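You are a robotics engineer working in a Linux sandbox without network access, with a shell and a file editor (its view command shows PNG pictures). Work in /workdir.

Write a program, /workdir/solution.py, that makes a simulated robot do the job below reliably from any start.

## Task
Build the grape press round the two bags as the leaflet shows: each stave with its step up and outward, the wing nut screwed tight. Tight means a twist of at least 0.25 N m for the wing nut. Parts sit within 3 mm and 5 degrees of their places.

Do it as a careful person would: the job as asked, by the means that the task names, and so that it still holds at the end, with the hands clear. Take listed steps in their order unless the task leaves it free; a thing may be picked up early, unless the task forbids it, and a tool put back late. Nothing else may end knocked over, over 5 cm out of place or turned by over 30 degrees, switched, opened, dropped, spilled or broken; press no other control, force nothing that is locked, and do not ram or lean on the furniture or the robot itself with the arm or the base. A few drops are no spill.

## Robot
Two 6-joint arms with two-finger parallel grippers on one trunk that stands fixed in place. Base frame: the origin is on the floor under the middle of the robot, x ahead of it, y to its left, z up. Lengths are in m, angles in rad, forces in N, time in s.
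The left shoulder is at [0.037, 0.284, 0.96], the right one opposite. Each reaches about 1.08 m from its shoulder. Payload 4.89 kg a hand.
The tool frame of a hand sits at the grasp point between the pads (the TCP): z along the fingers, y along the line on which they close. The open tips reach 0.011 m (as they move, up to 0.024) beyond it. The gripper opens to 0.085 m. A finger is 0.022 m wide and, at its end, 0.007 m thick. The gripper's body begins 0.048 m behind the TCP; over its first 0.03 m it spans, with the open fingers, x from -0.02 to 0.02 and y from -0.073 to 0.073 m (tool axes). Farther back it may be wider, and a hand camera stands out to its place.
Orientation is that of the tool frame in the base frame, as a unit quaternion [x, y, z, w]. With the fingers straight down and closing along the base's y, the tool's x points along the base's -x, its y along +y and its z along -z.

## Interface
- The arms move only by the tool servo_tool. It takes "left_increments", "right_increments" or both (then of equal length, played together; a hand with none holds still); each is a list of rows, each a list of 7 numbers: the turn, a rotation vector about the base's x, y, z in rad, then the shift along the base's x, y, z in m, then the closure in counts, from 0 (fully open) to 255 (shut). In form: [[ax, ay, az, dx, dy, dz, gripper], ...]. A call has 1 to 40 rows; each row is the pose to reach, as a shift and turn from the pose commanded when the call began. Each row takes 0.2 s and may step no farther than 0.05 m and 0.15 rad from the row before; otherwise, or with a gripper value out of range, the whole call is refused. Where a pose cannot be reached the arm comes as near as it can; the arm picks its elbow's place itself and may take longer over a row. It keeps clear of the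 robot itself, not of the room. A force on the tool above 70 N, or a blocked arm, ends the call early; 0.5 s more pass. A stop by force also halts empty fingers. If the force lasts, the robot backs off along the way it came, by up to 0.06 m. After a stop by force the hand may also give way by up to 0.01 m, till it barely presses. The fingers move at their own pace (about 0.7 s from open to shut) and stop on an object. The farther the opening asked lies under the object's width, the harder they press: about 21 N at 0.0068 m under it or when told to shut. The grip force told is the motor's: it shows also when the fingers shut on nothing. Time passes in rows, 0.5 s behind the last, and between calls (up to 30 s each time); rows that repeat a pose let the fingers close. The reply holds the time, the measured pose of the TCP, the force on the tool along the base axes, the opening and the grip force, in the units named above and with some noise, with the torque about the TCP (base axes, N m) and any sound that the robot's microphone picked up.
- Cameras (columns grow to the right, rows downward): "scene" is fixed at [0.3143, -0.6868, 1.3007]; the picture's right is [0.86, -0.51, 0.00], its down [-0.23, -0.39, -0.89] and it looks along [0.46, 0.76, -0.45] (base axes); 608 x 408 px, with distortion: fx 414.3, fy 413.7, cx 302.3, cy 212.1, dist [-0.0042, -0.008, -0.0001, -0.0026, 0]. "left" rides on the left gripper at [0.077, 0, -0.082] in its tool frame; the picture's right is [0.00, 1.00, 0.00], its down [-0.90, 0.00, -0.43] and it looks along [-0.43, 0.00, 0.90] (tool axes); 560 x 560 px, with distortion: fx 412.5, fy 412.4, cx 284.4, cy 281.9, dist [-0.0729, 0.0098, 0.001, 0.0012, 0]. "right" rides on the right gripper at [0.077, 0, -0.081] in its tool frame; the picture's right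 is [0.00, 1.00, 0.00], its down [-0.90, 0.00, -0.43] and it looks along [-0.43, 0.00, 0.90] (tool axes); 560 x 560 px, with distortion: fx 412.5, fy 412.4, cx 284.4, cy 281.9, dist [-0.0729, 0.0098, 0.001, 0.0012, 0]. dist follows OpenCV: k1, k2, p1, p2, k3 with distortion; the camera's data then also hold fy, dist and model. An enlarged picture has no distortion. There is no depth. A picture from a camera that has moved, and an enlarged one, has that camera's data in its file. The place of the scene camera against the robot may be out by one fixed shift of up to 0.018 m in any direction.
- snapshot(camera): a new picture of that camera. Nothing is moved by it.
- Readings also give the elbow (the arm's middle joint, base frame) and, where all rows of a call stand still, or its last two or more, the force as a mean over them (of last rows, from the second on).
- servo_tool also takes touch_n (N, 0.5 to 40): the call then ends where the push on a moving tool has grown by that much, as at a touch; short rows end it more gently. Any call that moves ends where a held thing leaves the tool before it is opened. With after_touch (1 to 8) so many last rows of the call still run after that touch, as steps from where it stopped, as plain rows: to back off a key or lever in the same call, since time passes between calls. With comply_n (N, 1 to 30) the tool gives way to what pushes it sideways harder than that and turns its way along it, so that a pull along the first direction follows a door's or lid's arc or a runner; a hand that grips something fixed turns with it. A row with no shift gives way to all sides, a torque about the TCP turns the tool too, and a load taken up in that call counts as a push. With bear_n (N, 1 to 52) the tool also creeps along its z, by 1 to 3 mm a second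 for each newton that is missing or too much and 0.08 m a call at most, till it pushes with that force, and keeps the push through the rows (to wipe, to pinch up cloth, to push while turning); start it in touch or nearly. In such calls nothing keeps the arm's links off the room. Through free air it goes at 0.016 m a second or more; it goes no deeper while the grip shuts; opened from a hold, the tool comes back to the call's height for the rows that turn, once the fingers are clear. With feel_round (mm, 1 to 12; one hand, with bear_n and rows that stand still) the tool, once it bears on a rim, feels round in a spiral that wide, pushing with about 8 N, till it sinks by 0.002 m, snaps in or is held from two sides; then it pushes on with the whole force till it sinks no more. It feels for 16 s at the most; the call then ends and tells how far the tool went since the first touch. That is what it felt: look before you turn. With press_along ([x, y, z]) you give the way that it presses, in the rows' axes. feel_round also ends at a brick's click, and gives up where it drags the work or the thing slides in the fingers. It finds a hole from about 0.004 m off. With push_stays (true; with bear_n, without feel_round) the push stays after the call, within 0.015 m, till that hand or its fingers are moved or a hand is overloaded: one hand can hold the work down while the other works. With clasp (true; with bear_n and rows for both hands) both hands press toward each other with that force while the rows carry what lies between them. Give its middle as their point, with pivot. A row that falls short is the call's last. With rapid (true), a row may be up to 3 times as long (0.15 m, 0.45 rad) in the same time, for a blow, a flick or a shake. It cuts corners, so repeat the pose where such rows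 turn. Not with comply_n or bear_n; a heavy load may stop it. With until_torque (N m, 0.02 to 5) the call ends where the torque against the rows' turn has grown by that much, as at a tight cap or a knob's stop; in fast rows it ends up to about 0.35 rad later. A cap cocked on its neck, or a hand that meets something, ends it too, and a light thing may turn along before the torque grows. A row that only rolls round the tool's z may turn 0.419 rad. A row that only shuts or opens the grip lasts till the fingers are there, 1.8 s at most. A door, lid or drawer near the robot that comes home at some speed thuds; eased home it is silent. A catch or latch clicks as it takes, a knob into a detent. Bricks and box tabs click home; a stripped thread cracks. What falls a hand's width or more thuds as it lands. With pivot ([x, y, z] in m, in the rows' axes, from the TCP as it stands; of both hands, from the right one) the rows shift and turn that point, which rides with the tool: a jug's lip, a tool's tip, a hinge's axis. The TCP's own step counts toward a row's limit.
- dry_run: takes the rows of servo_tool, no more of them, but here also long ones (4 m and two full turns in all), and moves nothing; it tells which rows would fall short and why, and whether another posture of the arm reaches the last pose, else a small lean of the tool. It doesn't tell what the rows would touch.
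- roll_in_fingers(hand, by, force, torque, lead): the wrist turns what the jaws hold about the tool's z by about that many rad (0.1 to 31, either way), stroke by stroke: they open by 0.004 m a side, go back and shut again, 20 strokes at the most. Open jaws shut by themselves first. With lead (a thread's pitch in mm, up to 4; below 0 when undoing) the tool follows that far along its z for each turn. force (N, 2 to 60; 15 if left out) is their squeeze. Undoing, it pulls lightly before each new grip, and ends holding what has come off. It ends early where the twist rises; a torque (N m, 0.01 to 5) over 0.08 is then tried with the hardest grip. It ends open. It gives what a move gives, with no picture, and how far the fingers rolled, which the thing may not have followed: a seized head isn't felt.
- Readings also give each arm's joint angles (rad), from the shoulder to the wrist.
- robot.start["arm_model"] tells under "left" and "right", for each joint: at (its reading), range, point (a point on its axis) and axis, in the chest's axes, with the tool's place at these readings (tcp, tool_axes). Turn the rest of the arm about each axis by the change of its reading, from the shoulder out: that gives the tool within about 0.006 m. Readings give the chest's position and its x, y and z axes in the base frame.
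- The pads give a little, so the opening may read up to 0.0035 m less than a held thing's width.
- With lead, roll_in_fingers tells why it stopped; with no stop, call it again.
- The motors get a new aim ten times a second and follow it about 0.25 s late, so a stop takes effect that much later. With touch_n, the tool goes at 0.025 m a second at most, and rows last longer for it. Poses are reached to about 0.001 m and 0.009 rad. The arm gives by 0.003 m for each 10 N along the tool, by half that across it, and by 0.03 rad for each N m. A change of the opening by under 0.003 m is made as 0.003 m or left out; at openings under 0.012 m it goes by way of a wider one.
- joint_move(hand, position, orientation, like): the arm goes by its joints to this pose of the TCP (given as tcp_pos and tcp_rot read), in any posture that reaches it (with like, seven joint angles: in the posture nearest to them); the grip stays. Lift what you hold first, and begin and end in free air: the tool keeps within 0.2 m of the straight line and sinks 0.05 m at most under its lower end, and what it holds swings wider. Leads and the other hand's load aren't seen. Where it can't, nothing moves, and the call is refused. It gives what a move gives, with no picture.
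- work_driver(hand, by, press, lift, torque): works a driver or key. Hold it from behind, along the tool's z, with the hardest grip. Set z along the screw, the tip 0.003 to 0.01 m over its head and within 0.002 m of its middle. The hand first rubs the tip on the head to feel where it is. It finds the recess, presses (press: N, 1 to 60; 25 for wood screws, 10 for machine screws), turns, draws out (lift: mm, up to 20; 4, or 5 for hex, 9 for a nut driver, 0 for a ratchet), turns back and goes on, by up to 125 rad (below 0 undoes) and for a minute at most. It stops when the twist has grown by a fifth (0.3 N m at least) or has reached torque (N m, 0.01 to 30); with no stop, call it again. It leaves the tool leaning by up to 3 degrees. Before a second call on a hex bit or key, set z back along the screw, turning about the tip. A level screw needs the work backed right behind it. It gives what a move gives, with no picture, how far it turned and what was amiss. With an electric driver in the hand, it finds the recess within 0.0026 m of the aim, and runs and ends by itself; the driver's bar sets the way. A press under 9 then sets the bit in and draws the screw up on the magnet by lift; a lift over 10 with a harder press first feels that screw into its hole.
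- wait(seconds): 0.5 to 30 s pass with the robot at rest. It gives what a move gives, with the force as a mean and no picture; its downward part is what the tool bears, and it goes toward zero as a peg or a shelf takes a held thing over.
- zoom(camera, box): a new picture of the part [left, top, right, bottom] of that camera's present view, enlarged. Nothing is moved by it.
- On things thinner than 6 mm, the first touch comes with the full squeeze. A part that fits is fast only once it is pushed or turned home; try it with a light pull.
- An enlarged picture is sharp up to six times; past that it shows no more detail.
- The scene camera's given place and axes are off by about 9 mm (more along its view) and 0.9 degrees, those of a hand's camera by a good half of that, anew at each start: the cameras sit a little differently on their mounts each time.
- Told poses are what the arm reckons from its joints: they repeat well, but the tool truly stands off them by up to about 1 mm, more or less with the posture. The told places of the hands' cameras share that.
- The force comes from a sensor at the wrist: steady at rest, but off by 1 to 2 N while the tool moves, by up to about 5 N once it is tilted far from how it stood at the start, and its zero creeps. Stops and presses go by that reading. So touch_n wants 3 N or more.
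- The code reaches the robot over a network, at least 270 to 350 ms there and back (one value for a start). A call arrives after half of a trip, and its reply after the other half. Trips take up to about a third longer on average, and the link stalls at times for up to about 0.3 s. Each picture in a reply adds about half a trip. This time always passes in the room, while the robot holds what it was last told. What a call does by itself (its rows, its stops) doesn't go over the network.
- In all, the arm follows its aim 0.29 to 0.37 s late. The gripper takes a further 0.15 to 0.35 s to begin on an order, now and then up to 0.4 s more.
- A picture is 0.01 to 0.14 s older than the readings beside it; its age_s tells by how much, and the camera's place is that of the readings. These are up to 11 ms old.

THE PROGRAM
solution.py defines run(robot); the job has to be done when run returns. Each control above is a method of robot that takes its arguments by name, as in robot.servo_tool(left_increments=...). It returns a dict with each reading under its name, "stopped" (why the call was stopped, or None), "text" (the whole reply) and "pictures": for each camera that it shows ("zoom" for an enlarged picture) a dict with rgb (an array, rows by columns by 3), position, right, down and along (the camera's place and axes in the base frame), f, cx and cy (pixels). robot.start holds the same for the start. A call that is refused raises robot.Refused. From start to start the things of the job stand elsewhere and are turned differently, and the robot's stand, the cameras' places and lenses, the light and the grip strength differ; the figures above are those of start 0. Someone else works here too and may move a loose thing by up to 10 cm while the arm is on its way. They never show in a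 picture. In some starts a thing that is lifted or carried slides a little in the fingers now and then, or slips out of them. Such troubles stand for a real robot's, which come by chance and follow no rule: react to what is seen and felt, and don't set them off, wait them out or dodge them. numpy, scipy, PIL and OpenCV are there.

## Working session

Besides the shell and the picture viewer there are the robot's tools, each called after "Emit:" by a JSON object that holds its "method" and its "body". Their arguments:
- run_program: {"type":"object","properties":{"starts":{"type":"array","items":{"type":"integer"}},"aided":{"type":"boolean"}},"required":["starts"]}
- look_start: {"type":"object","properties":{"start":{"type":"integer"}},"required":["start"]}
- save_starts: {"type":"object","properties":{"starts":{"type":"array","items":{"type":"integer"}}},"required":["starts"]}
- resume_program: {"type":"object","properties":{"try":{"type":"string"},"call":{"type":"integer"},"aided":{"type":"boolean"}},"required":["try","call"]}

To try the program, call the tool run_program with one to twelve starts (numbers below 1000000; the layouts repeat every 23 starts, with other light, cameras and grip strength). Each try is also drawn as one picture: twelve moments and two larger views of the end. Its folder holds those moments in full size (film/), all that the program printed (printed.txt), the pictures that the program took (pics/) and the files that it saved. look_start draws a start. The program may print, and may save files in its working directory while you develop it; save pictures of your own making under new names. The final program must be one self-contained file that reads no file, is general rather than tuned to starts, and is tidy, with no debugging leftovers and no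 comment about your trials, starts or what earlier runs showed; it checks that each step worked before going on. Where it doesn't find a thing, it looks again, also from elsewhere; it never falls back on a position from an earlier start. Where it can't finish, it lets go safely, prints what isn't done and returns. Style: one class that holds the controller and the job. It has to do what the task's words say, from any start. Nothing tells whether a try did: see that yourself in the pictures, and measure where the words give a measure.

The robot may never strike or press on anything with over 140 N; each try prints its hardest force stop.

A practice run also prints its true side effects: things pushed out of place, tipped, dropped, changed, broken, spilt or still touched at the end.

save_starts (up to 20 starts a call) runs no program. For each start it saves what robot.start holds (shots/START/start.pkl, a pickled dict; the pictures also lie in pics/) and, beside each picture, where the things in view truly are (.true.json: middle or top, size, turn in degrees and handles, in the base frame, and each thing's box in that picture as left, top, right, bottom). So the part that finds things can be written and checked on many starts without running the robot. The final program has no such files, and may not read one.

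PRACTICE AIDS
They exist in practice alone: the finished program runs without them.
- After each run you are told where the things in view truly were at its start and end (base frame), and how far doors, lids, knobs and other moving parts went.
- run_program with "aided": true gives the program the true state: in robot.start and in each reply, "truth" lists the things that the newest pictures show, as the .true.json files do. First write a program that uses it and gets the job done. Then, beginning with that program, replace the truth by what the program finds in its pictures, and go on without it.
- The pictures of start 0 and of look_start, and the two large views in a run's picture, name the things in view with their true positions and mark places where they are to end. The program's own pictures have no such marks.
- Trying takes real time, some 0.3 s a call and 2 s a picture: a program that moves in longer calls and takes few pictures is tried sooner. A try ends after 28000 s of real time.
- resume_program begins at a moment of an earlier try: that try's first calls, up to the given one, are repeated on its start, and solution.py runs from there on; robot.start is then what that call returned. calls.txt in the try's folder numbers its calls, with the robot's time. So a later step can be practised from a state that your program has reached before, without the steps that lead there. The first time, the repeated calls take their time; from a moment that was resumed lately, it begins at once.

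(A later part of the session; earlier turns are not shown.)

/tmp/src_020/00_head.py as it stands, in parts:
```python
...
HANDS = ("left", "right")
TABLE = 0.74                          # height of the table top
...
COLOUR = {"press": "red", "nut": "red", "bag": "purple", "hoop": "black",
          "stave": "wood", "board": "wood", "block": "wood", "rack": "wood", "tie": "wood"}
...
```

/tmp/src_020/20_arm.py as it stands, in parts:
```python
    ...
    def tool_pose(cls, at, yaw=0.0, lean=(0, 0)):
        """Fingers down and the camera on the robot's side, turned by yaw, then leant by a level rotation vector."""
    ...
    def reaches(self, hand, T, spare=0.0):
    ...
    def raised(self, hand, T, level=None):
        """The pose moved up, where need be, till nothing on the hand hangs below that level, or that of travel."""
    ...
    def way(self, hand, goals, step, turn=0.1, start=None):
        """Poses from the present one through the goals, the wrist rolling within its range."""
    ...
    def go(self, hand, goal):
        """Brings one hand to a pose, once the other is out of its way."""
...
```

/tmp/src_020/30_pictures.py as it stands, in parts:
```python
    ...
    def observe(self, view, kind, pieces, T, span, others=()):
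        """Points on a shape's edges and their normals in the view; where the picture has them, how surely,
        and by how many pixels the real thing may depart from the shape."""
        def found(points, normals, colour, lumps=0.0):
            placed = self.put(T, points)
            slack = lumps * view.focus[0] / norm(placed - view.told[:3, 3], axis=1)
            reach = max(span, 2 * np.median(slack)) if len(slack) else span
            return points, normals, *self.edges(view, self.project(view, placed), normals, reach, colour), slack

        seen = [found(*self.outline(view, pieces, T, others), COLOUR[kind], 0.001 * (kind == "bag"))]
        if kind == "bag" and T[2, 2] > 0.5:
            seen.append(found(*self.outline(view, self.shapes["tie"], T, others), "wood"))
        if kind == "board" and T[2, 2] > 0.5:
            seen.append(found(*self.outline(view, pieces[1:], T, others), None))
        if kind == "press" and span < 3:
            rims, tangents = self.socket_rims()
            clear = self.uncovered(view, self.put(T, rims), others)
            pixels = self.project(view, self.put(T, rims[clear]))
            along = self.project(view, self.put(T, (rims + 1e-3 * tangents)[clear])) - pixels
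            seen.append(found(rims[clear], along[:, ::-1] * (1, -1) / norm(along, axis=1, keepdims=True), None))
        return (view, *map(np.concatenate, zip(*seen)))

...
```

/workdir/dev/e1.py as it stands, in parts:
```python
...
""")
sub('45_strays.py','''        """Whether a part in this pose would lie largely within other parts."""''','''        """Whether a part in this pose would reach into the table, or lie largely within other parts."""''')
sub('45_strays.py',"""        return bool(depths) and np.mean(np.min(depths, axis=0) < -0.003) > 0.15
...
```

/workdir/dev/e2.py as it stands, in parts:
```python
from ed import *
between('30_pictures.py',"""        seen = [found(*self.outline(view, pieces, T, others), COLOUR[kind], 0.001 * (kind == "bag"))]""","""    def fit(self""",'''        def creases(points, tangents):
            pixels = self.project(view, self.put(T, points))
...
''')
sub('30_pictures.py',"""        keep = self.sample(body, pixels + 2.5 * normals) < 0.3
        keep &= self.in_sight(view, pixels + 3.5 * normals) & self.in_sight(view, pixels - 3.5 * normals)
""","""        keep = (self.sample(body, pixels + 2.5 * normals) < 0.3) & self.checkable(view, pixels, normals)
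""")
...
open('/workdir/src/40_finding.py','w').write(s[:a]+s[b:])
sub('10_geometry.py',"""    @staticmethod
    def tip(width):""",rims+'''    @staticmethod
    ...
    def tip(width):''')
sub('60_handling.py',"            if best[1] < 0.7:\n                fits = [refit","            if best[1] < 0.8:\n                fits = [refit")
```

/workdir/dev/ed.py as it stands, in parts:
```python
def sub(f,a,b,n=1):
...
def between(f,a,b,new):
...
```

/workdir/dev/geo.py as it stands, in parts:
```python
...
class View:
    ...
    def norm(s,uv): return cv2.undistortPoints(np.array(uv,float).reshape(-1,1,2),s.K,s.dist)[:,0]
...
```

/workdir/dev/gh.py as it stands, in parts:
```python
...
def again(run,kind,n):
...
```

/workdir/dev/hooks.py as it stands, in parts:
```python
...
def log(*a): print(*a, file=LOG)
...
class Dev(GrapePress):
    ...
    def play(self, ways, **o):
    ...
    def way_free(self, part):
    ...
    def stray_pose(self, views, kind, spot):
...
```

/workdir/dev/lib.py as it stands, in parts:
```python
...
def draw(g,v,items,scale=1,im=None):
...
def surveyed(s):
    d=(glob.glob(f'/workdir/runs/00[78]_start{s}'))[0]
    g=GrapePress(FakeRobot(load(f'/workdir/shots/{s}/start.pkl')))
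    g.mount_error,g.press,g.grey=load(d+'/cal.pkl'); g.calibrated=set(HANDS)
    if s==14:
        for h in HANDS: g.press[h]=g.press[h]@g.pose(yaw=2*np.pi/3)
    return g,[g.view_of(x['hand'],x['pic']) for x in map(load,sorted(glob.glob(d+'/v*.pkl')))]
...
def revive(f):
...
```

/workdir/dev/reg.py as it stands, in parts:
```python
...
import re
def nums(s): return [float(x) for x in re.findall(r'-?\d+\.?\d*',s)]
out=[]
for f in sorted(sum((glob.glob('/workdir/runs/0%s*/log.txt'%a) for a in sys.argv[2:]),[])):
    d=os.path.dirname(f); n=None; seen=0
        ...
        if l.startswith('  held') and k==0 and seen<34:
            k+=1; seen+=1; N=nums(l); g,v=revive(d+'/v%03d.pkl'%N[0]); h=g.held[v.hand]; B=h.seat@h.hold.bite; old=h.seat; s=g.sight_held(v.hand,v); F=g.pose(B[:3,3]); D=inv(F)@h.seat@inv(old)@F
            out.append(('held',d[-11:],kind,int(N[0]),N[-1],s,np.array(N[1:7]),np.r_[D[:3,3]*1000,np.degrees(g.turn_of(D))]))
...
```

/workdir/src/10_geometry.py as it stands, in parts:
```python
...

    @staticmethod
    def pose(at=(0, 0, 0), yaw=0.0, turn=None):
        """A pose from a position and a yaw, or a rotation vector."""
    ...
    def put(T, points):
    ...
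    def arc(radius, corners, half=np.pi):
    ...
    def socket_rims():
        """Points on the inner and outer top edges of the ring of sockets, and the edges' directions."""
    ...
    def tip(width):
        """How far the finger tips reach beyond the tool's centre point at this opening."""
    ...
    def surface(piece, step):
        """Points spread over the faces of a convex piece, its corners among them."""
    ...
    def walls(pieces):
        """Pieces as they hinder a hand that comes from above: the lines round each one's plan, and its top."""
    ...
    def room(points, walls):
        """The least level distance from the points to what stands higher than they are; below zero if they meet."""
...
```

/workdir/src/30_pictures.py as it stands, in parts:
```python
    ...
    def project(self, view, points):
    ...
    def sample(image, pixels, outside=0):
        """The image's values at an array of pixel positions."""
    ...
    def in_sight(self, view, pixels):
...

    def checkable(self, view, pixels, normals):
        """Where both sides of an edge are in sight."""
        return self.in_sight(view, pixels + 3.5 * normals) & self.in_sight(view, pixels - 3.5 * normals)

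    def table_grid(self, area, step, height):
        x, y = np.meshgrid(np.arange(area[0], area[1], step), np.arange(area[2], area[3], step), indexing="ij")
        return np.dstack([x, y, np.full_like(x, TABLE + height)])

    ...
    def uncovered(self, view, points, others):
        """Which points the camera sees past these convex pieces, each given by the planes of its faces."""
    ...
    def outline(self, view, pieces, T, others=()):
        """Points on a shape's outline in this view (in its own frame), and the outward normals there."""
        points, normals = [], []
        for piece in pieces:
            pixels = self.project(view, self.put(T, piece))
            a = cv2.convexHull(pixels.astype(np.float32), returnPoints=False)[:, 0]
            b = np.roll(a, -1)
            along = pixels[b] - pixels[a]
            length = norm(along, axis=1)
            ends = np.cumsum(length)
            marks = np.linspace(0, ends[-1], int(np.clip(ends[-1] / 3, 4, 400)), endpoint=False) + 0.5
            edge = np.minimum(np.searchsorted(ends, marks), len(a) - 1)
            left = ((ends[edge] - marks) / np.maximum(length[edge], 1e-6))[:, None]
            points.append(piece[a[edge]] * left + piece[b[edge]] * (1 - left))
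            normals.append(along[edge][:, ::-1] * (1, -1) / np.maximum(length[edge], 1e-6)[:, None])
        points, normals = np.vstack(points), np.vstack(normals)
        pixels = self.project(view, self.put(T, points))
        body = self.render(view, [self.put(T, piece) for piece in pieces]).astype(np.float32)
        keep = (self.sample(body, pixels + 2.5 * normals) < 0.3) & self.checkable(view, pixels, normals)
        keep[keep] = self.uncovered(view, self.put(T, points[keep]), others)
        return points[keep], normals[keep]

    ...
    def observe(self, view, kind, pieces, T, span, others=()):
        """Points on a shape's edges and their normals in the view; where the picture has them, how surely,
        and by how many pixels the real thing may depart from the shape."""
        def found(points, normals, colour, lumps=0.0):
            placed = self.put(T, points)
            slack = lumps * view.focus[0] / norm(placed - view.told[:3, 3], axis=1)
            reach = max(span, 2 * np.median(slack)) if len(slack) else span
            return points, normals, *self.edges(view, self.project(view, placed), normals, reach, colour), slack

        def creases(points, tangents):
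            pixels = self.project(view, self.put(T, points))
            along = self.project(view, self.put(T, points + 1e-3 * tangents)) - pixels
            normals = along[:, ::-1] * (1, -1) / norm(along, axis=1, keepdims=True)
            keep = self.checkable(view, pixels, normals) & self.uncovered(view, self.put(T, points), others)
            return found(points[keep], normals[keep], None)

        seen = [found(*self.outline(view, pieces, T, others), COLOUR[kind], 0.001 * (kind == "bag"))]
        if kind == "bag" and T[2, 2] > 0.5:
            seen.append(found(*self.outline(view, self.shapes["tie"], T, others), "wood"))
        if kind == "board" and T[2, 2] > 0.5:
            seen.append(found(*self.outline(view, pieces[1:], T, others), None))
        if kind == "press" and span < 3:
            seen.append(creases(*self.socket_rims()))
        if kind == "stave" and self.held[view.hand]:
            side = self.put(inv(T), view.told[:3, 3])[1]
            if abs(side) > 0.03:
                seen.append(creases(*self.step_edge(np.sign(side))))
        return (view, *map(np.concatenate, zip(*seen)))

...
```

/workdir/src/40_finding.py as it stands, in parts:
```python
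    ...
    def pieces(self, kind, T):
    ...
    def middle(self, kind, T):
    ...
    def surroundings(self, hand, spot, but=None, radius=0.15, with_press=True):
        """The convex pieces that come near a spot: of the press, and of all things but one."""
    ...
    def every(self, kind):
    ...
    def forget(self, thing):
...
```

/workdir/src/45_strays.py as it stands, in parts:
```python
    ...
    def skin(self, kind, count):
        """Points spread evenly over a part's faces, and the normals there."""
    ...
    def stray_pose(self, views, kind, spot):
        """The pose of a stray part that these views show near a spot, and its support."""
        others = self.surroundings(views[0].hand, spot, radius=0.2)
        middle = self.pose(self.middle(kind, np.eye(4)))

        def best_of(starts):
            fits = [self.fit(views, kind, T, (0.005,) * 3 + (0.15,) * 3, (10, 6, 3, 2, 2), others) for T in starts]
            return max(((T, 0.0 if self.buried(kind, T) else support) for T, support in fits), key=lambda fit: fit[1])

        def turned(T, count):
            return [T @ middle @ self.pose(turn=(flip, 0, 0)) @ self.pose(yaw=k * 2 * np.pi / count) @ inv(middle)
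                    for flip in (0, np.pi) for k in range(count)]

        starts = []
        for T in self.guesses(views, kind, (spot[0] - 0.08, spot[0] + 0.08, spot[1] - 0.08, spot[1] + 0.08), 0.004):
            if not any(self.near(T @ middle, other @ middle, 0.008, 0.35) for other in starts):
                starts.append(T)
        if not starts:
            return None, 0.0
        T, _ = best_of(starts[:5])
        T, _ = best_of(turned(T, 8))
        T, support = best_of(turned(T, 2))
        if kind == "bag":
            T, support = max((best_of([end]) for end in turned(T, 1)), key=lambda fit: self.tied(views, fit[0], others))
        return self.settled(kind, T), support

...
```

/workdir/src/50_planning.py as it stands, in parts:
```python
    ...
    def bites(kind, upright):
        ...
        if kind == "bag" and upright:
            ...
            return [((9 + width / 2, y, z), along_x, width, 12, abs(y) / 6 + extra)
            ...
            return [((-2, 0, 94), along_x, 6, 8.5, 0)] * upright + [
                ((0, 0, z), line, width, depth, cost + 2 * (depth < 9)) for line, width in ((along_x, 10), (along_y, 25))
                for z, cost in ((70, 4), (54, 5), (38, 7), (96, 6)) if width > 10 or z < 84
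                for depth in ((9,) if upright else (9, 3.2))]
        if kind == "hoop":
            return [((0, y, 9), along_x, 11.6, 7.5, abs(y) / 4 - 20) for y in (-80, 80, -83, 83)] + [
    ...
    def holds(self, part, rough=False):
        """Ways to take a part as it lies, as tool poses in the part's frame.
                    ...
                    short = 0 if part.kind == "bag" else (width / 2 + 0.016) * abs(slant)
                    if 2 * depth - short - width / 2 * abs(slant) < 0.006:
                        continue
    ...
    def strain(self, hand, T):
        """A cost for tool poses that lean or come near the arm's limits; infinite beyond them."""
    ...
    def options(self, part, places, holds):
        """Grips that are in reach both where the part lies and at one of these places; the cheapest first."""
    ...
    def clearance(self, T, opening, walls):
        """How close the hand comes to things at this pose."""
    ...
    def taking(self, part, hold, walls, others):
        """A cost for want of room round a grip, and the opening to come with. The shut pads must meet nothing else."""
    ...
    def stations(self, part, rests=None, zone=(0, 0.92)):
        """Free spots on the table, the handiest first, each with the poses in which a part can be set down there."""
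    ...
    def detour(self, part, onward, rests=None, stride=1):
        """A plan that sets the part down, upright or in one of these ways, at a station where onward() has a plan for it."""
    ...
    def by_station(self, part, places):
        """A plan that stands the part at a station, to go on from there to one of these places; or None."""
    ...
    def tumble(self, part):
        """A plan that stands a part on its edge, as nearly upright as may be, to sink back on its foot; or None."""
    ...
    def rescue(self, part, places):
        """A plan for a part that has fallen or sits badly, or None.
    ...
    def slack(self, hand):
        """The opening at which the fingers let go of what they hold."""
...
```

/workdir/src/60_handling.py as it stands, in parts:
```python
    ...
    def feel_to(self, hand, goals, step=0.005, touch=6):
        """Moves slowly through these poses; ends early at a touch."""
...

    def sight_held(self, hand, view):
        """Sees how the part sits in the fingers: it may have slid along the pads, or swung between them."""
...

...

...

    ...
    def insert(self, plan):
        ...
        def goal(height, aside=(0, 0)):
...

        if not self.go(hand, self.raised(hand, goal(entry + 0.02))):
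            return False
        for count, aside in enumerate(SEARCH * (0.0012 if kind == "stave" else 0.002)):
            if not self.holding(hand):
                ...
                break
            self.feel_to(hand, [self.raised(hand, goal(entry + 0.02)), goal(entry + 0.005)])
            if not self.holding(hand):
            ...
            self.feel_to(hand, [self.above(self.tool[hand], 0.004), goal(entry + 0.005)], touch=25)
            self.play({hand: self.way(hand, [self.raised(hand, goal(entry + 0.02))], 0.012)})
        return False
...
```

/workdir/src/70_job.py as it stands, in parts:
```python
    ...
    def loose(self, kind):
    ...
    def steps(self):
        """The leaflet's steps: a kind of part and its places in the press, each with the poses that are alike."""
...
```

```bash
cd /workdir/dev; cat > e3.py <<'E'
from ed import *
between('30_pictures.py',"""        def creases(points, tangents):""","""        seen = [found(""","")
between('30_pictures.py',"""            seen.append(creases(*self.socket_rims()))""","""        return (view, *map""","""            rims, tangents = self.socket_rims()
            clear = self.uncovered(view, self.put(T, rims), others)
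            pixels = self.project(view, self.put(T, rims[clear]))
            along = self.project(view, self.put(T, (rims + 1e-3 * tangents)[clear])) - pixels
            seen.append(found(rims[clear], along[:, ::-1] * (1, -1) / norm(along, axis=1, keepdims=True), None))
""")
between('30_pictures.py',"    def checkable(","    def table_grid(","")
sub('30_pictures.py',"""        keep = (self.sample(body, pixels + 2.5 * normals) < 0.3) & self.checkable(view, pixels, normals)
""","""        keep = self.sample(body, pixels + 2.5 * normals) < 0.3
        keep &= self.in_sight(view, pixels + 3.5 * normals) & self.in_sight(view, pixels - 3.5 * normals)
""")
between('10_geometry.py',"    @staticmethod\n    def step_edge","    @staticmethod\n    def tip(","")
sub('60_handling.py',"""    def sight_held(self""",'''    def vantage(self, hand, T):
        """A pose near this one from which the held part is seen against as little of its own colour as may be."""
        part, seat = self.held[hand].part, self.held[hand].seat
        points = self.put(seat, self.skin(part.kind, 400)[0]) + self.random.normal(0, 0.003, (400, 3))
        alike = [ConvexHull(piece).equations for thing in self.things for piece in self.pieces(thing.kind, thing.pose)
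                 if thing is not part and COLOUR[thing.kind] == COLOUR[part.kind]]

        def clutter(G):
            view = Record(hand=hand, told=G @ self.mount[hand])
            behind = view.told[:3, 3] + 6 * (self.put(G, points) - view.told[:3, 3])
            return 1 - self.uncovered(view, behind, alike).mean() + 1.5 * norm((G - T)[:3, 3])

        poses = [self.pose((*shift, 0)) @ T for length in (0.02, 0.04, 0.06) for shift in self.arc(length, 12)]
        return min([T] + [G for G in poses if self.reaches(hand, G)], key=clutter)

    def sight_held(self''')
sub('60_handling.py',"""        if not self.go(hand, self.raised(hand, goal(entry + 0.02))):
            return False
""","""        def over():
            return self.raised(hand, goal(entry + 0.02))

        if not self.go(hand, self.vantage(hand, over())):
            return False
""")
sub('60_handling.py',"self.feel_to(hand, [self.raised(hand, goal(entry + 0.02)), goal(entry + 0.005)])","self.feel_to(hand, [over(), goal(entry + 0.005)])")
sub('60_handling.py',"self.play({hand: self.way(hand, [self.raised(hand, goal(entry + 0.02))], 0.012)})","self.play({hand: self.way(hand, [over(), self.vantage(hand, over())], 0.012)})")
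E
PYTHONPATH=. python3 e3.py; diff /tmp/src_020/30_pictures.py ../src/30_pictures.py; cat > van.py <<'E'
from lib import *
import re,time
def nums(s): return [float(x) for x in re.findall(r'-?\d+\.?\d*',s)]
for r in sys.argv[1:]:
    d='/workdir/runs/'+r.replace('_','_start'); o=[]
    for l in open(d+'/log.txt'):
        if l.startswith('  held') and len(o)<22:
            g,v=revive(d+'/v%03d.pkl'%nums(l)[0]); h=g.held[v.hand]; t=time.time(); G=g.vantage(v.hand,v.tool)
            pts=g.put(h.seat,g.skin(h.part.kind,400)[0])+g.random.normal(0,0.003,(400,3))
            al=[ConvexHull(p).equations for t_ in g.things for p in g.pieces(t_.kind,t_.pose) if t_ is not h.part and COLOUR[t_.kind]==COLOUR[h.part.kind]]
            def c(G):
                w=Record(hand=v.hand,told=G@g.mount[v.hand]); return 1-g.uncovered(w,w.told[:3,3]+6*(g.put(G,pts)-w.told[:3,3]),al).mean()
            o.append('%s %d>%d (%d %d)'%(h.part.kind[:2],100*c(v.tool),100*c(G),*np.round((G-v.tool)[:2,3]*1000)))
    print(r,' | '.join(o),'%.2fs'%(time.time()-t))
E
OMP_NUM_THREADS=1 python3 van.py 020_109 020_99 020_98 | cut -c1-520
```

```text
116c116,117
<         keep = (self.sample(body, pixels + 2.5 * normals) < 0.3) & self.in_sight(view, pixels)
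---
>         keep = self.sample(body, pixels + 2.5 * normals) < 0.3
>         keep &= self.in_sight(view, pixels + 3.5 * normals) & self.in_sight(view, pixels - 3.5 * normals)
020_109 ba 0>0 (0 0) | ba 11>2 (-20 0) | st 0>0 (0 0) | st 0>0 (0 0) | st 0>0 (0 0) | st 3>3 (0 0) | st 5>0 (17 10) | st 6>0 (17 10) | st 5>0 (17 10) | st 5>0 (17 10) | st 25>1 (-35 20) | st 11>4 (10 17) | st 17>1 (52 -30) | st 8>0 (-17 -10) | st 5>0 (-17 -10) | ho 0>0 (0 0) | bo 0>0 (0 0) | bo 46>16 (40 0) | bl 27>0 (52 30) | nu 0>0 (0 0) 0.01s
020_99 ba 0>0 (0 0) | ba 1>1 (0 0) | st 0>0 (0 0) | st 0>0 (0 0) | st 0>0 (0 0) | st 6>2 (10 17) | st 9>1 (10 17) | st 9>0 (17 10) | st 12>0 (17 10) | st 12>0 (10 17) | st 12>1 (0 20) | st 13>5 (17 -10) | st 5>5 (0 0) | st 5>0 (-17 -10) | ho 0>0 (0 0) | bo 28>9 (35 20) | bo 40>6 (52 30) | bl 28>3 (35 -20) | nu 0>0 (0 0) 0.02s
020_98 ba 0>0 (0 0) | ba 14>2 (-20 0) | st 0>0 (0 0) | st 0>0 (0 0) | st 0>0 (0 0) | st 0>0 (0 0) | st 23>1 (20 35) | st 27>0 (30 52) | st 27>2 (0 60) | st 25>1 (0 60) | st 27>1 (20 35) | st 27>1 (20 35) | st 29>3 (0 60) | st 28>3 (0 60) | st 32>0 (-52 -30) | st 21>0 (20 35) | st 28>2 (0 60) | st 28>2 (20 35) | st 29>3 (0 60) | st 28>2 (0 60) | st 28>3 (0 60) | st 29>10 (10 17) 0.07s
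```

```bash
cd /workdir/dev; cat gh.py | head -20; OMP_NUM_THREADS=1 python3 gh.py 020_111:board:273 020_111:board:293 020_96:board:430 020_96:stave:441 2>&1 | cut -c1-200; cat > wf.py <<'E'
from lib import *
import time
g,v=revive('/workdir/runs/020_start96/v449.pkl'); g2,_=revive('/workdir/runs/020_start96/v456.pkl') if os.path.exists('/workdir/runs/020_start96/v456.pkl') else (None,None)
vs=[revive('/workdir/runs/020_start96/v%d.pkl'%n)[1] for n in (441,443,445,447,449)]
for b in g.every('board'): print('board',g.middle('board',b.pose),b.pose[2,2])
b=[b for b in g.every('board') if b.pose[2,2]<0][0]; g.forget(b)
T,s=g.stray_pose([revive('/workdir/runs/020_start96/v%d.pkl'%n)[1] for n in (430,432,434,436,438)],'board',g.middle('board',b.pose)); b.pose=T; g.things.append(b)
T,s=g.stray_pose(vs,'stave',np.array([0.915,0.065,0.754])); p=Record(kind='stave',pose=T,placed=False); g.things.append(p)
g.tool={h:g.tool_pose((0.6,0.55 if h=='left' else -0.55,1.1)) for h in HANDS}
for k in range(3):
    t=time.time(); w=g.way_free(p); print(w and (w[0],w[2]),time.time()-t)
places=g.steps()[1][1][2]
for dx in (0,0.015,0.03):
    p.pose=g.pose((dx,dx/3,0))@T; t=time.time(); pl=g.rescue(p,places); print(dx,pl and pl.cost,time.time()-t)
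E
OMP_NUM_THREADS=1 python3 wf.py
```

```text
# gh.py RUN_START kind first_view x y : repeats a close search offline
from lib import *
import re
def again(run,kind,n):
    d='/workdir/runs/'+run.replace('_','_start')
    l=[l for l in open(d+'/log.txt') if l.startswith('NOTE stray %s [%d,'%(kind,n))][0]
    m=re.match(r'NOTE stray \w+ \[(.*?)\] ([\d.]+) \[(.*?)\] \[(.*?)\]',l)
    ns=[int(x) for x in m[1].split(',')]; mid=np.array([float(x) for x in m[3].split()])/1000+(0,0,0.74)
    g,_=revive(d+'/v%03d.pkl'%ns[-1]); vs=[g.view_of(x['hand'],x['pic']) for x in (load(d+'/v%03d.pkl'%k) for k in ns)]
    T,s=g.stray_pose(vs,kind,mid)
    return g,vs,T,s,l
if __name__=='__main__':
    for a in sys.argv[1:]:
        run,kind,n=a.split(':'); g,vs,T,s,l=again(run,kind,int(n))
        print(a,'was',l.split(']',1)[1].strip(),'now %.2f'%s,*(() if T is None else (np.round(g.middle(kind,T)*1000-(0,0,740)),np.round(T[2,:3]*100))),flush=True)
        if T is not None and len(sys.argv)==2:
            cv2.imwrite('v.png',np.hstack([draw(g,v,[(kind,T)]) for v in vs[1:4]]))
020_111:board:273 was 0.98 [ 844. -432.   14.] [  -0.   -0. -100.] now 0.96 [ 844. -433.   14.] [ -0.  -0. 100.]
020_111:board:293 was 0.99 [ 844. -433.   14.] [  -0.   -0. -100.] now 0.95 [ 844. -433.   14.] [ -0.  -0. 100.]
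020_96:board:430 was 0.91 [876.  -3.  14.] [   0.   -0. -100.] now 0.88 [876.  -3.  14.] [  0.  -0. 100.]
020_96:stave:441 was 0.94 [915.  65.  14.] [-98.  -0. -21.] now 0.96 [915.  65.  14.] [-98.  -0. -21.]
board [ 0.6443 -0.2444  0.7537] 1.0
board [ 0.8763 -0.0032  0.7537] -0.9999999999999591
('right', array([0.026, 0.015, 0.   ])) 0.32745790481567383
('left', array([0.026, 0.015, 0.   ])) 0.20456647872924805
('right', array([0.026, 0.015, 0.   ])) 0.16819453239440918
0 None 2.0016226768493652
0.015 None 1.7777211666107178
0.03 None 1.8117303848266602
```

```bash
cd /workdir/dev; (OMP_NUM_THREADS=1 python3 mock.py 0 2 4 6 > /tmp/mock_a.txt 2>&1 &) ; OMP_NUM_THREADS=1 timeout 560 python3 mock.py 8 10 14 18 19 > /tmp/mock_b.txt 2>&1; tail -c 900 /tmp/mock_a.txt; echo ------; tail -c 900 /tmp/mock_b.txt
```

```text
The press is built and the wing nut is tight.
start 0 sim 746 s calls 311 real 57 s in press 19
The press is built and the wing nut is tight.
start 2 sim 750 s calls 314 real 56 s in press 19
The press is built and the wing nut is tight.
start 4 sim 823 s calls 349 real 65 s in press 19
The press is built and the wing nut is tight.
start 6 sim 778 s calls 326 real 61 s in press 19
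------
The press is built and the wing nut is tight.
start 8 sim 824 s calls 339 real 63 s in press 19
The press is built and the wing nut is tight.
start 10 sim 789 s calls 325 real 58 s in press 19
The press is built and the wing nut is tight.
start 14 sim 785 s calls 325 real 66 s in press 19
The press is built and the wing nut is tight.
start 18 sim 795 s calls 327 real 60 s in press 19
The press is built and the wing nut is tight.
start 19 sim 771 s calls 319 real 60 s in press 19
```

```bash
cd /workdir/dev; cat >> wf.py <<'E'
print('--')
for dx in (0,0.015,0.03,0.05):
    p.pose=g.pose((dx,dx/3,0))@T; H=g.holds(p,True)
    A=p.pose@np.array([h.approach for h in H]); st={h:g.strain(h,A) for h in HANDS}; ok=[k for k in range(len(H)) if min(st[h][k] for h in HANDS)<np.inf]
    near=g.walls(g.surroundings('left',p.pose[:3,3],radius=0.4)); beside=g.walls(g.surroundings('left',g.middle('stave',p.pose),p,0.08))
    tk=[k for k in ok if g.taking(p,H[k],near,beside)[0]<np.inf]
    print(dx,len(H),len(ok),len(tk),'best room %.4f'%max(g.clearance(A[k],H[k].width+0.012,near) for k in ok),[(int(H[k].bite[2,3]*1000),H[k].width,int(np.degrees(np.arccos(-A[k][2,2])))) for k in tk][:6])
print(T[:3,2],T[:3,3])
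E
OMP_NUM_THREADS=1 python3 wf.py | sed -n '/--/,$p'
```

```text
--
0 252 84 0 best room -0.0050 []
0.015 252 60 0 best room -0.0048 []
0.03 252 48 6 best room 0.0038 [(54, 0.025, 28), (54, 0.025, 28), (37, 0.025, 23), (37, 0.025, 28), (37, 0.025, 23), (37, 0.025, 28)]
0.05 252 34 27 best room 0.0060 [(70, 0.025, 40), (70, 0.025, 46), (70, 0.025, 40), (70, 0.025, 40), (70, 0.025, 46), (54, 0.025, 34)]
[ 0.5885  0.7818 -0.206 ] [0.8835 0.0234 0.7622]
```

```bash
cd /workdir/dev; cat > e4.py <<'E'
from ed import *
between('50_planning.py',"    def rescue(self","    def slack(self",'''    def rescue(self, part, places):
        """A plan for a part that has fallen or sits badly, or None.

        It may first have to be moved to free space; a stave, to be laid with its top toward the robot.
        """
        def flat(yaws):
            return [self.pose(yaw=yaw) @ self.pose(turn=(0, -np.pi / 2, 0)) @ self.pose(yaw=roll)
                    for yaw in yaws for roll in np.arange(4) * np.pi / 2]

        def righting():
            if part.kind == "stave":
                return self.detour(part, lambda: self.by_station(part, places), flat((-0.8, 0.8)))
            return self.tumble(part)

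        plan = self.plan(part, places) or self.by_station(part, places) or righting()
        for yaw in (0, 0.8, -0.8, 1.6, -1.6, 2.4, -2.4, np.pi):
            rests = flat([np.pi + yaw]) if part.kind == "stave" else [self.pose(yaw=yaw) @ part.pose]
            plan = plan or self.detour(part, righting, rests, 10)
        return plan

''')
E
PYTHONPATH=. python3 e4.py; sed -i 's/for dx in (0,0.015,0.03):/for dx in (0,0.03,0.05):/' wf.py; OMP_NUM_THREADS=1 python3 wf.py | sed -n '6,8p'
cat > ly.py <<'E'
# can a stave lying anywhere on the table be rescued?
from lib import *
import time
rng=np.random.default_rng(int(sys.argv[1])); n=ok=0; bad=[]; tmax=0
for f in sys.argv[2:]:
    g,_=revive('/workdir/runs/'+f.replace('_','_start').replace(':','/s')+'.pkl'); g.tool={h:g.tool_pose((0.6,0.55 if h=='left' else -0.55,1.1)) for h in HANDS}
    p=g.loose('stave')[0]; places=g.steps()[1][1][12-len(g.loose('stave'))]; c=g.press['left'][:3,3]; k=0
    while k<12:
        T=g.pose(yaw=rng.uniform(0,6.3))@g.pose(turn=(0,np.pi/2,0))@g.pose(yaw=rng.choice([0,np.pi])); xy=c[:2]+rng.normal(0,0.13,2)
        T=g.pose((*xy,TABLE+0.005))@T@g.pose((0,0,-0.054)); pts=g.put(T,g.surface(g.shapes['stave'][0],0.005))
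        if not 0.63<xy[0]<0.99 or g.room(pts,g.walls(g.surroundings('left',c,p,1)))<0.001: continue
        p.pose=T; k+=1; n+=1; t=time.time(); pl=g.rescue(p,places); drags=0
        while not pl and drags<4:
            w=g.way_free(p); drags+=1
            if w: p.pose=g.pose(w[2])@p.pose; pl=g.rescue(p,places)
        tmax=max(tmax,time.time()-t); ok+=bool(pl)
        if not pl or drags: bad.append('%s %s %d %s'%(np.round((xy-(0,c[1]))*1000),np.round(T[:2,2],1),drags,bool(pl)))
print(ok,'of',n,'tmax %.0f'%tmax,' | '.join(bad))
E
ls ../runs/020_start99/s1[0-9]*.pkl ../runs/020_start103/s1[0-9]*.pkl ../runs/020_start108/s0[6-9]*.pkl | xargs -n1 basename | tr '\n' ' '
```

```text
0 None 6.052196025848389
0.03 None 5.256967067718506
0.05 None 4.906604528427124
s110.pkl s122.pkl s134.pkl s146.pkl s158.pkl s171.pkl s183.pkl s060.pkl s072.pkl s108.pkl s120.pkl s132.pkl s144.pkl s156.pkl s169.pkl s181.pkl s193.pkl 
```

```bash
cd /workdir/dev; cat >> wf.py <<'E'
print('++')
p.pose=g.pose((0.05,0.05/3,0))@T; H=g.holds(p,True)
def flat(yaws): return [g.pose(yaw=yaw) @ g.pose(turn=(0, -np.pi / 2, 0)) @ g.pose(yaw=roll) for yaw in yaws for roll in np.arange(4) * np.pi / 2]
for yaw in (0,0.8,-0.8,1.6):
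    S=g.stations(p,flat([np.pi+yaw])); print(yaw,len(S),[(np.round(g.middle('stave',g.press['left']@s[0])[:2]*1000),len(g.options(p,s,H)),bool(g.plan(p,s,H))) for s in S[:40:10]])
lying=p.pose; p.pose=g.press['left']@S[0][0]; print('by',bool(g.by_station(p,places)),bool(g.detour(p, lambda: g.by_station(p, places), flat((-0.8, 0.8)))))
print(len(g.loose('stave')),[np.round(t.pose[:2,3]-g.press['left'][:2,3],3) for t in g.every('stave')], places[0][:3,3])
E
OMP_NUM_THREADS=1 python3 wf.py | sed -n '/++/,$p' | sed 's/array//g' | cut -c1-400
```

```text
++
0 90 [(([895., 250.]), 0, False), (([895., 340.]), 0, False), (([ 865., -320.]), 11, False), (([ 805., -380.]), 11, False)]
0.8 90 [(([895., 250.]), 20, False), (([895., 340.]), 0, False), (([ 865., -320.]), 22, False), (([ 805., -380.]), 22, False)]
-0.8 90 [(([895., 250.]), 0, False), (([895., 340.]), 0, False), (([ 865., -320.]), 22, False), (([ 805., -380.]), 22, False)]
1.6 90 [(([895., 250.]), 0, False), (([895., 340.]), 0, False), (([ 865., -320.]), 22, False), (([ 805., -380.]), 22, False)]
by True True
1 [([-0.052, -0.029]), ([-0.061,  0.001]), ([ 0.031, -0.052]), ([-0.   , -0.061]), ([-0.052,  0.031]), ([-0.03 ,  0.053]), ([0.   , 0.061]), ([0.031, 0.052]), ([0.053, 0.03 ]), ([ 0.061, -0.   ]), ([ 0.053, -0.031]), ([0.107, 0.096])] [ 0.0528 -0.0305  0.034 ]
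```

```bash
cd /workdir/dev; cat > e5.py <<'E'
from ed import *
sub('50_planning.py',"""                ((0, 0, z), line, width, depth, cost + 2 * (depth < 9)) for line, width in ((along_x, 10), (along_y, 25))
                for z, cost in ((70, 4), (54, 5), (38, 7), (96, 6)) if width > 10 or z < 84
                for depth in ((9,) if upright else (9, 3.2))]
""","""                ((0, 0, z), line, width, depth, cost + extra) for line, width in ((along_x, 10), (along_y, 25))
                for z, cost in ((70, 4), (54, 5), (38, 7), (96, 6)) if width > 10 or z < 84
                for depth, extra in ((9, 0), (3.2, 2), (1.6, 6)) if depth == 9 or not upright]
""")
sub('50_planning.py',"width / 2 * abs(slant) < 0.006:","width / 2 * abs(slant) < (0.006 if slant else 0.003):")
E
PYTHONPATH=. python3 e5.py; OMP_NUM_THREADS=1 python3 wf.py | sed -n '6,8p'; (OMP_NUM_THREADS=1 timeout 500 python3 ly.py 1 020_99:110 020_99:183 020_108:072 > /tmp/ly.txt 2>&1 &) ; OMP_NUM_THREADS=1 timeout 500 python3 ly.py 2 020_103:108 020_103:193 020_108:060; sleep 20; cat /tmp/ly.txt
```

```text
0 None 7.029700517654419
0.03 38.06526138425981 2.428680419921875
0.05 39.47235101629601 2.068894624710083
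Traceback (most recent call last):
  File "/workdir/dev/ly.py", line 6, in <module>
    g,_=revive('/workdir/runs/'+f.replace('_','_start').replace(':','/s')+'.pkl'); g.tool={h:g.tool_pose((0.6,0.55 if h=='left' else -0.55,1.1)) for h in HANDS}
        ~~~~~~^^^^^^^^^^^^^^^^^^^^^^^^^^^^^^^^^^^^^^^^^^^^^^^^^^^^^^^^^^^^^^^^^^^
  File "/workdir/dev/lib.py", line 39, in revive
    d=load(f); g=GrapePress.__new__(GrapePress); g.shapes=g.part_shapes(); g.failed=[]; g.futile=[]; g.clouds={}; g.random=np.random.default_rng(0)
  File "/workdir/dev/lib.py", line 5, in load
    def load(f): return pickle.load(open(f,'rb'))
                                    ~~~~^^^^^^^^
FileNotFoundError: [Errno 2] No such file or directory: '/workdir/runs/020_start99/s110.pkl'Traceback (most recent call last):
  File "/workdir/dev/ly.py", line 6, in <module>
    g,_=revive('/workdir/runs/'+f.replace('_','_start').replace(':','/s')+'.pkl'); g.tool={h:g.tool_pose((0.6,0.55 if h=='left' else -0.55,1.1)) for h in HANDS}
        ~~~~~~^^^^^^^^^^^^^^^^^^^^^^^^^^^^^^^^^^^^^^^^^^^^^^^^^^^^^^^^^^^^^^^^^^^
  File "/workdir/dev/lib.py", line 39, in revive
    d=load(f); g=GrapePress.__new__(GrapePress); g.shapes=g.part_shapes(); g.failed=[]; g.futile=[]; g.clouds={}; g.random=np.random.default_rng(0)
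  File "/workdir/dev/lib.py", line 5, in load
    def load(f): return pickle.load(open(f,'rb'))
                                    ~~~~^^^^^^^^
FileNotFoundError: [Errno 2] No such file or directory: '/workdir/runs/020_start103/s108.pkl'
```

```bash
cd /workdir/dev; (OMP_NUM_THREADS=1 timeout 500 python3 ly.py 1 020_103:110 020_103:183 020_108:072 > /tmp/ly.txt 2>&1 &) ; OMP_NUM_THREADS=1 timeout 500 python3 ly.py 2 020_99:108 020_99:193 020_108:060; sleep 30; cat /tmp/ly.txt
```

```text
36 of 36 tmax 3 Traceback (most recent call last):
  File "/workdir/dev/ly.py", line 7, in <module>
    p=g.loose('stave')[0]; places=g.steps()[1][1][12-len(g.loose('stave'))]; c=g.press['left'][:3,3]; k=0
      ~~~~~~~~~~~~~~~~^^^
IndexError: list index out of range
```

```bash
cd /workdir/dev; cat > gall.py <<'E'
from gh import *
def nums(s): return np.array([float(x) for x in re.findall(r'-?\d+\.?\d*',s)])
n=0; part=int(sys.argv[1]); items=[]
for f in sorted(glob.glob('/workdir/runs/01[689]*/log.txt')+glob.glob('/workdir/runs/020*/log.txt')):
    run=f.split('/')[3].replace('_start','_'); last=None
    for l in open(f):
        m=re.match(r'NOTE stray (\w+) \[(\d+).*?\] ([\d.]+) \[(.*?)\] \[(.*?)\]',l)
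        if m and float(m[3])>0.6:
            key=(m[1],nums(m[4]))
            if last and last[0]==key[0] and norm(last[1]-key[1])<8: continue
            last=key; items.append((run,m))
for run,m in items[part::2]:
    try: g,vs,T,s,l=again(run,m[1],int(m[2]))
    except Exception as e: print(run,m[2],repr(e)[:60]); continue
    n+=1; mid=g.middle(m[1],T)*1000-(0,0,740); up=T[2,:3]*100
    if s<float(m[3])-0.08 or norm(mid-nums(m[4]))>4 or abs(abs(up[2])-abs(nums(m[5])[2]))>15 or (m[1] not in('hoop','block') and abs(up[2]-nums(m[5])[2])>15):
        print(run,m[1],m[2],m[3],nums(m[4]).astype(int),nums(m[5]).astype(int),'now %.2f'%s,mid.round().astype(int),up.round().astype(int),flush=True)
print(n,'done')
E
(OMP_NUM_THREADS=1 timeout 560 python3 gall.py 0 > /tmp/g0.txt 2>&1 &); OMP_NUM_THREADS=1 timeout 560 python3 gall.py 1; sleep 15; cat /tmp/g0.txt
```

```text
Traceback (most recent call last):
  File "/workdir/dev/gall.py", line 15, in <module>
    n+=1; mid=g.middle(m[1],T)*1000-(0,0,740); up=T[2,:3]*100
              ~~~~~~~~^^^^^^^^
  File "sol", line 688, in middle
  File "sol", line 685, in pieces
  File "sol", line 98, in put
TypeError: 'NoneType' object is not subscriptable
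Traceback (most recent call last):
  File "/workdir/dev/gall.py", line 15, in <module>
    n+=1; mid=g.middle(m[1],T)*1000-(0,0,740); up=T[2,:3]*100
              ~~~~~~~~^^^^^^^^
  File "sol", line 688, in middle
  File "sol", line 685, in pieces
  File "sol", line 98, in put
TypeError: 'NoneType' object is not subscriptable
```

```bash
cd /workdir/dev; sed -i "s/^    n+=1; mid=/    if T is None: print(run,m[1],m[2],m[3],nums(m[4]).astype(int),'now none'); continue\n    n+=1; mid=/" gall.py; (OMP_NUM_THREADS=1 timeout 560 python3 gall.py 0 > /tmp/g0.txt 2>&1 &); OMP_NUM_THREADS=1 timeout 560 python3 gall.py 1; sleep 15; cat /tmp/g0.txt
```

```text
016_14 stave 206 0.88 [779 125  59] now none
016_14 nut 491 0.90 [706 262  20] [ 95 -13 -27] now 0.42 [707 268  19] [-26   5  96]
016_5 board 361 0.74 [758 -45   2] [-42   0 -91] now 0.61 [758 -41  12] [36 -1 93]
016_7 board 383 1.00 [ 665 -236   14] [   0    0 -100] now 0.94 [ 665 -237   14] [  0   0 100]
018_50 stave 167 0.71 [826  79  54] now none
018_53 stave 624 0.65 [771  80  59] [ 32 -66  67] now 0.00 [776  92  38] [ 10 -84 -53]
018_60 stave 264 0.86 [779 127  57] now none
020_111 board 273 0.98 [ 844 -432   14] [   0    0 -100] now 0.96 [ 844 -433   14] [  0   0 100]
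020_96 board 430 0.91 [876  -3  14] [   0    0 -100] now 0.88 [876  -3  14] [  0   0 100]
020_96 stave 625 0.92 [914  72   5] [100   0   0] now 0.92 [913  71  14] [-98   0 -21]
70 done
016_14 stave 195 0.62 [783 158  54] now none
016_3 bag 111 0.62 [ 837 -183   42] [ 87  41 -28] now 0.92 [ 834 -187   21] [-100    6    0]
016_5 stave 401 0.82 [786 135  56] now none
016_5 stave 430 0.91 [789 142  54] now none
018_53 stave 408 0.85 [776  26  57] now none
018_53 stave 576 0.75 [767  30  54] now none
68 done
```

```bash
cd /workdir/dev; cat > q.py <<'E'
from gh import *
g,vs,T,s,l=again('016_14','nut',491); print(l,s,[(t.kind,np.round(g.middle(t.kind,t.pose)*1000)) for t in g.things if norm(t.pose[:2,3]-T[:2,3])<0.08])
for k in range(4):
    T,s=g.stray_pose(vs,'nut',np.array([0.706,0.262,0.76])); print('%.2f'%s,np.round(g.middle('nut',T)*1000),np.round(T[2,:3],2))
cv2.imwrite('v.png',np.hstack([draw(g,v,[('nut',T)]) for v in vs[1:4]]))
E
rm -f v.png; OMP_NUM_THREADS=1 python3 q.py
```

```text
NOTE stray nut [491, 493, 495, 497, 499] 0.90 [706. 262.  20.] [ 95. -13. -27.]
 0.4191632374653536 []
0.38 [704. 267. 762.] [ 0.23 -0.43  0.87]
0.32 [706. 257. 759.] [-0.45  0.21 -0.87]
0.42 [708. 268. 758.] [-0.27  0.02  0.96]
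0.43 [707. 267. 757.] [ 0.29 -0.08  0.95]
```

View /workdir/dev/v.png

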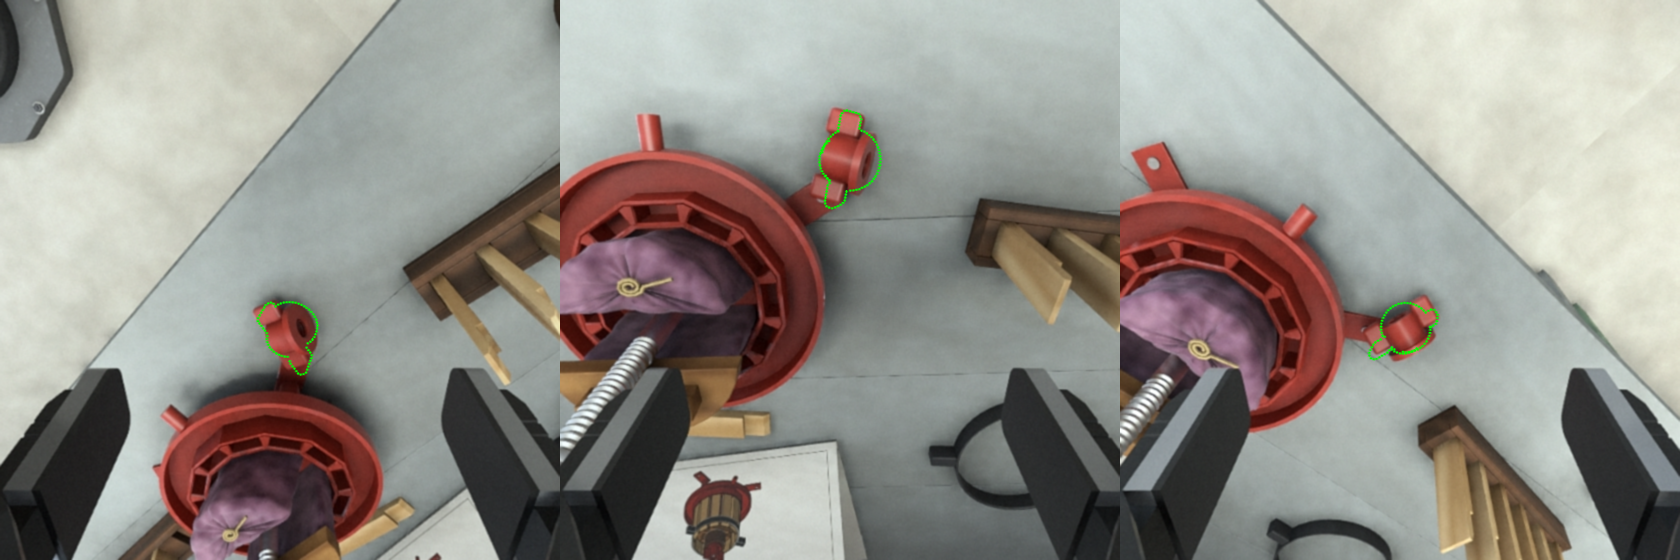

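```bash
cd /workdir/dev; cat > e6.py <<'E'
from ed import *
sub('45_strays.py',"""        def turned(T, count):
            return [T @ middle @ self.pose(turn=(flip, 0, 0)) @ self.pose(yaw=k * 2 * np.pi / count) @ inv(middle)
                    for flip in (0, np.pi) for k in range(count)]
""","""        def turned(T, count, axis=(0, 0, 1)):
            turns = [self.pose(turn=np.multiply(axis, k * 2 * np.pi / count)) for k in range(count)]
            return [T @ middle @ self.pose(turn=(flip, 0, 0)) @ turn @ inv(middle) for flip in (0, np.pi) for turn in turns]
""")
sub('45_strays.py',"""        T, _ = best_of(turned(T, 8))
""","""        T, _ = best_of(turned(T, 8, (0, 1, 0)))
        T, _ = best_of(turned(T, 8))
""")
E
PYTHONPATH=. python3 e6.py; OMP_NUM_THREADS=1 python3 q.py | tail -4; (OMP_NUM_THREADS=1 timeout 560 python3 gall.py 0 > /tmp/g0.txt 2>&1 &); OMP_NUM_THREADS=1 timeout 560 python3 gall.py 1 | grep -v "now none"; sleep 5; grep -v "now none" /tmp/g0.txt
```

```text
0.91 [706. 262. 760.] [-0.95  0.13 -0.27]
0.90 [706. 262. 760.] [ 0.95 -0.13 -0.27]
0.90 [706. 262. 760.] [-0.95  0.13 -0.27]
0.90 [706. 262. 760.] [-0.95  0.13 -0.27]
016_5 board 361 0.74 [758 -45   2] [-42   0 -91] now 0.67 [752 -43  22] [ 86   0 -50]
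016_7 board 383 1.00 [ 665 -236   14] [   0    0 -100] now 0.94 [ 665 -237   14] [  0   0 100]
018_53 stave 624 0.65 [771  80  59] [ 32 -66  67] now 0.05 [775  92  39] [-81  38  44]
020_111 board 273 0.98 [ 844 -432   14] [   0    0 -100] now 0.96 [ 844 -433   14] [  0   0 100]
020_96 board 430 0.91 [876  -3  14] [   0    0 -100] now 0.88 [876  -3  14] [  0   0 100]
020_96 stave 625 0.92 [914  72   5] [100   0   0] now 0.92 [913  71  14] [-98   0 -21]
70 done
016_3 bag 111 0.62 [ 837 -183   42] [ 87  41 -28] now 0.90 [ 835 -187   21] [-100    6    0]
68 done
```

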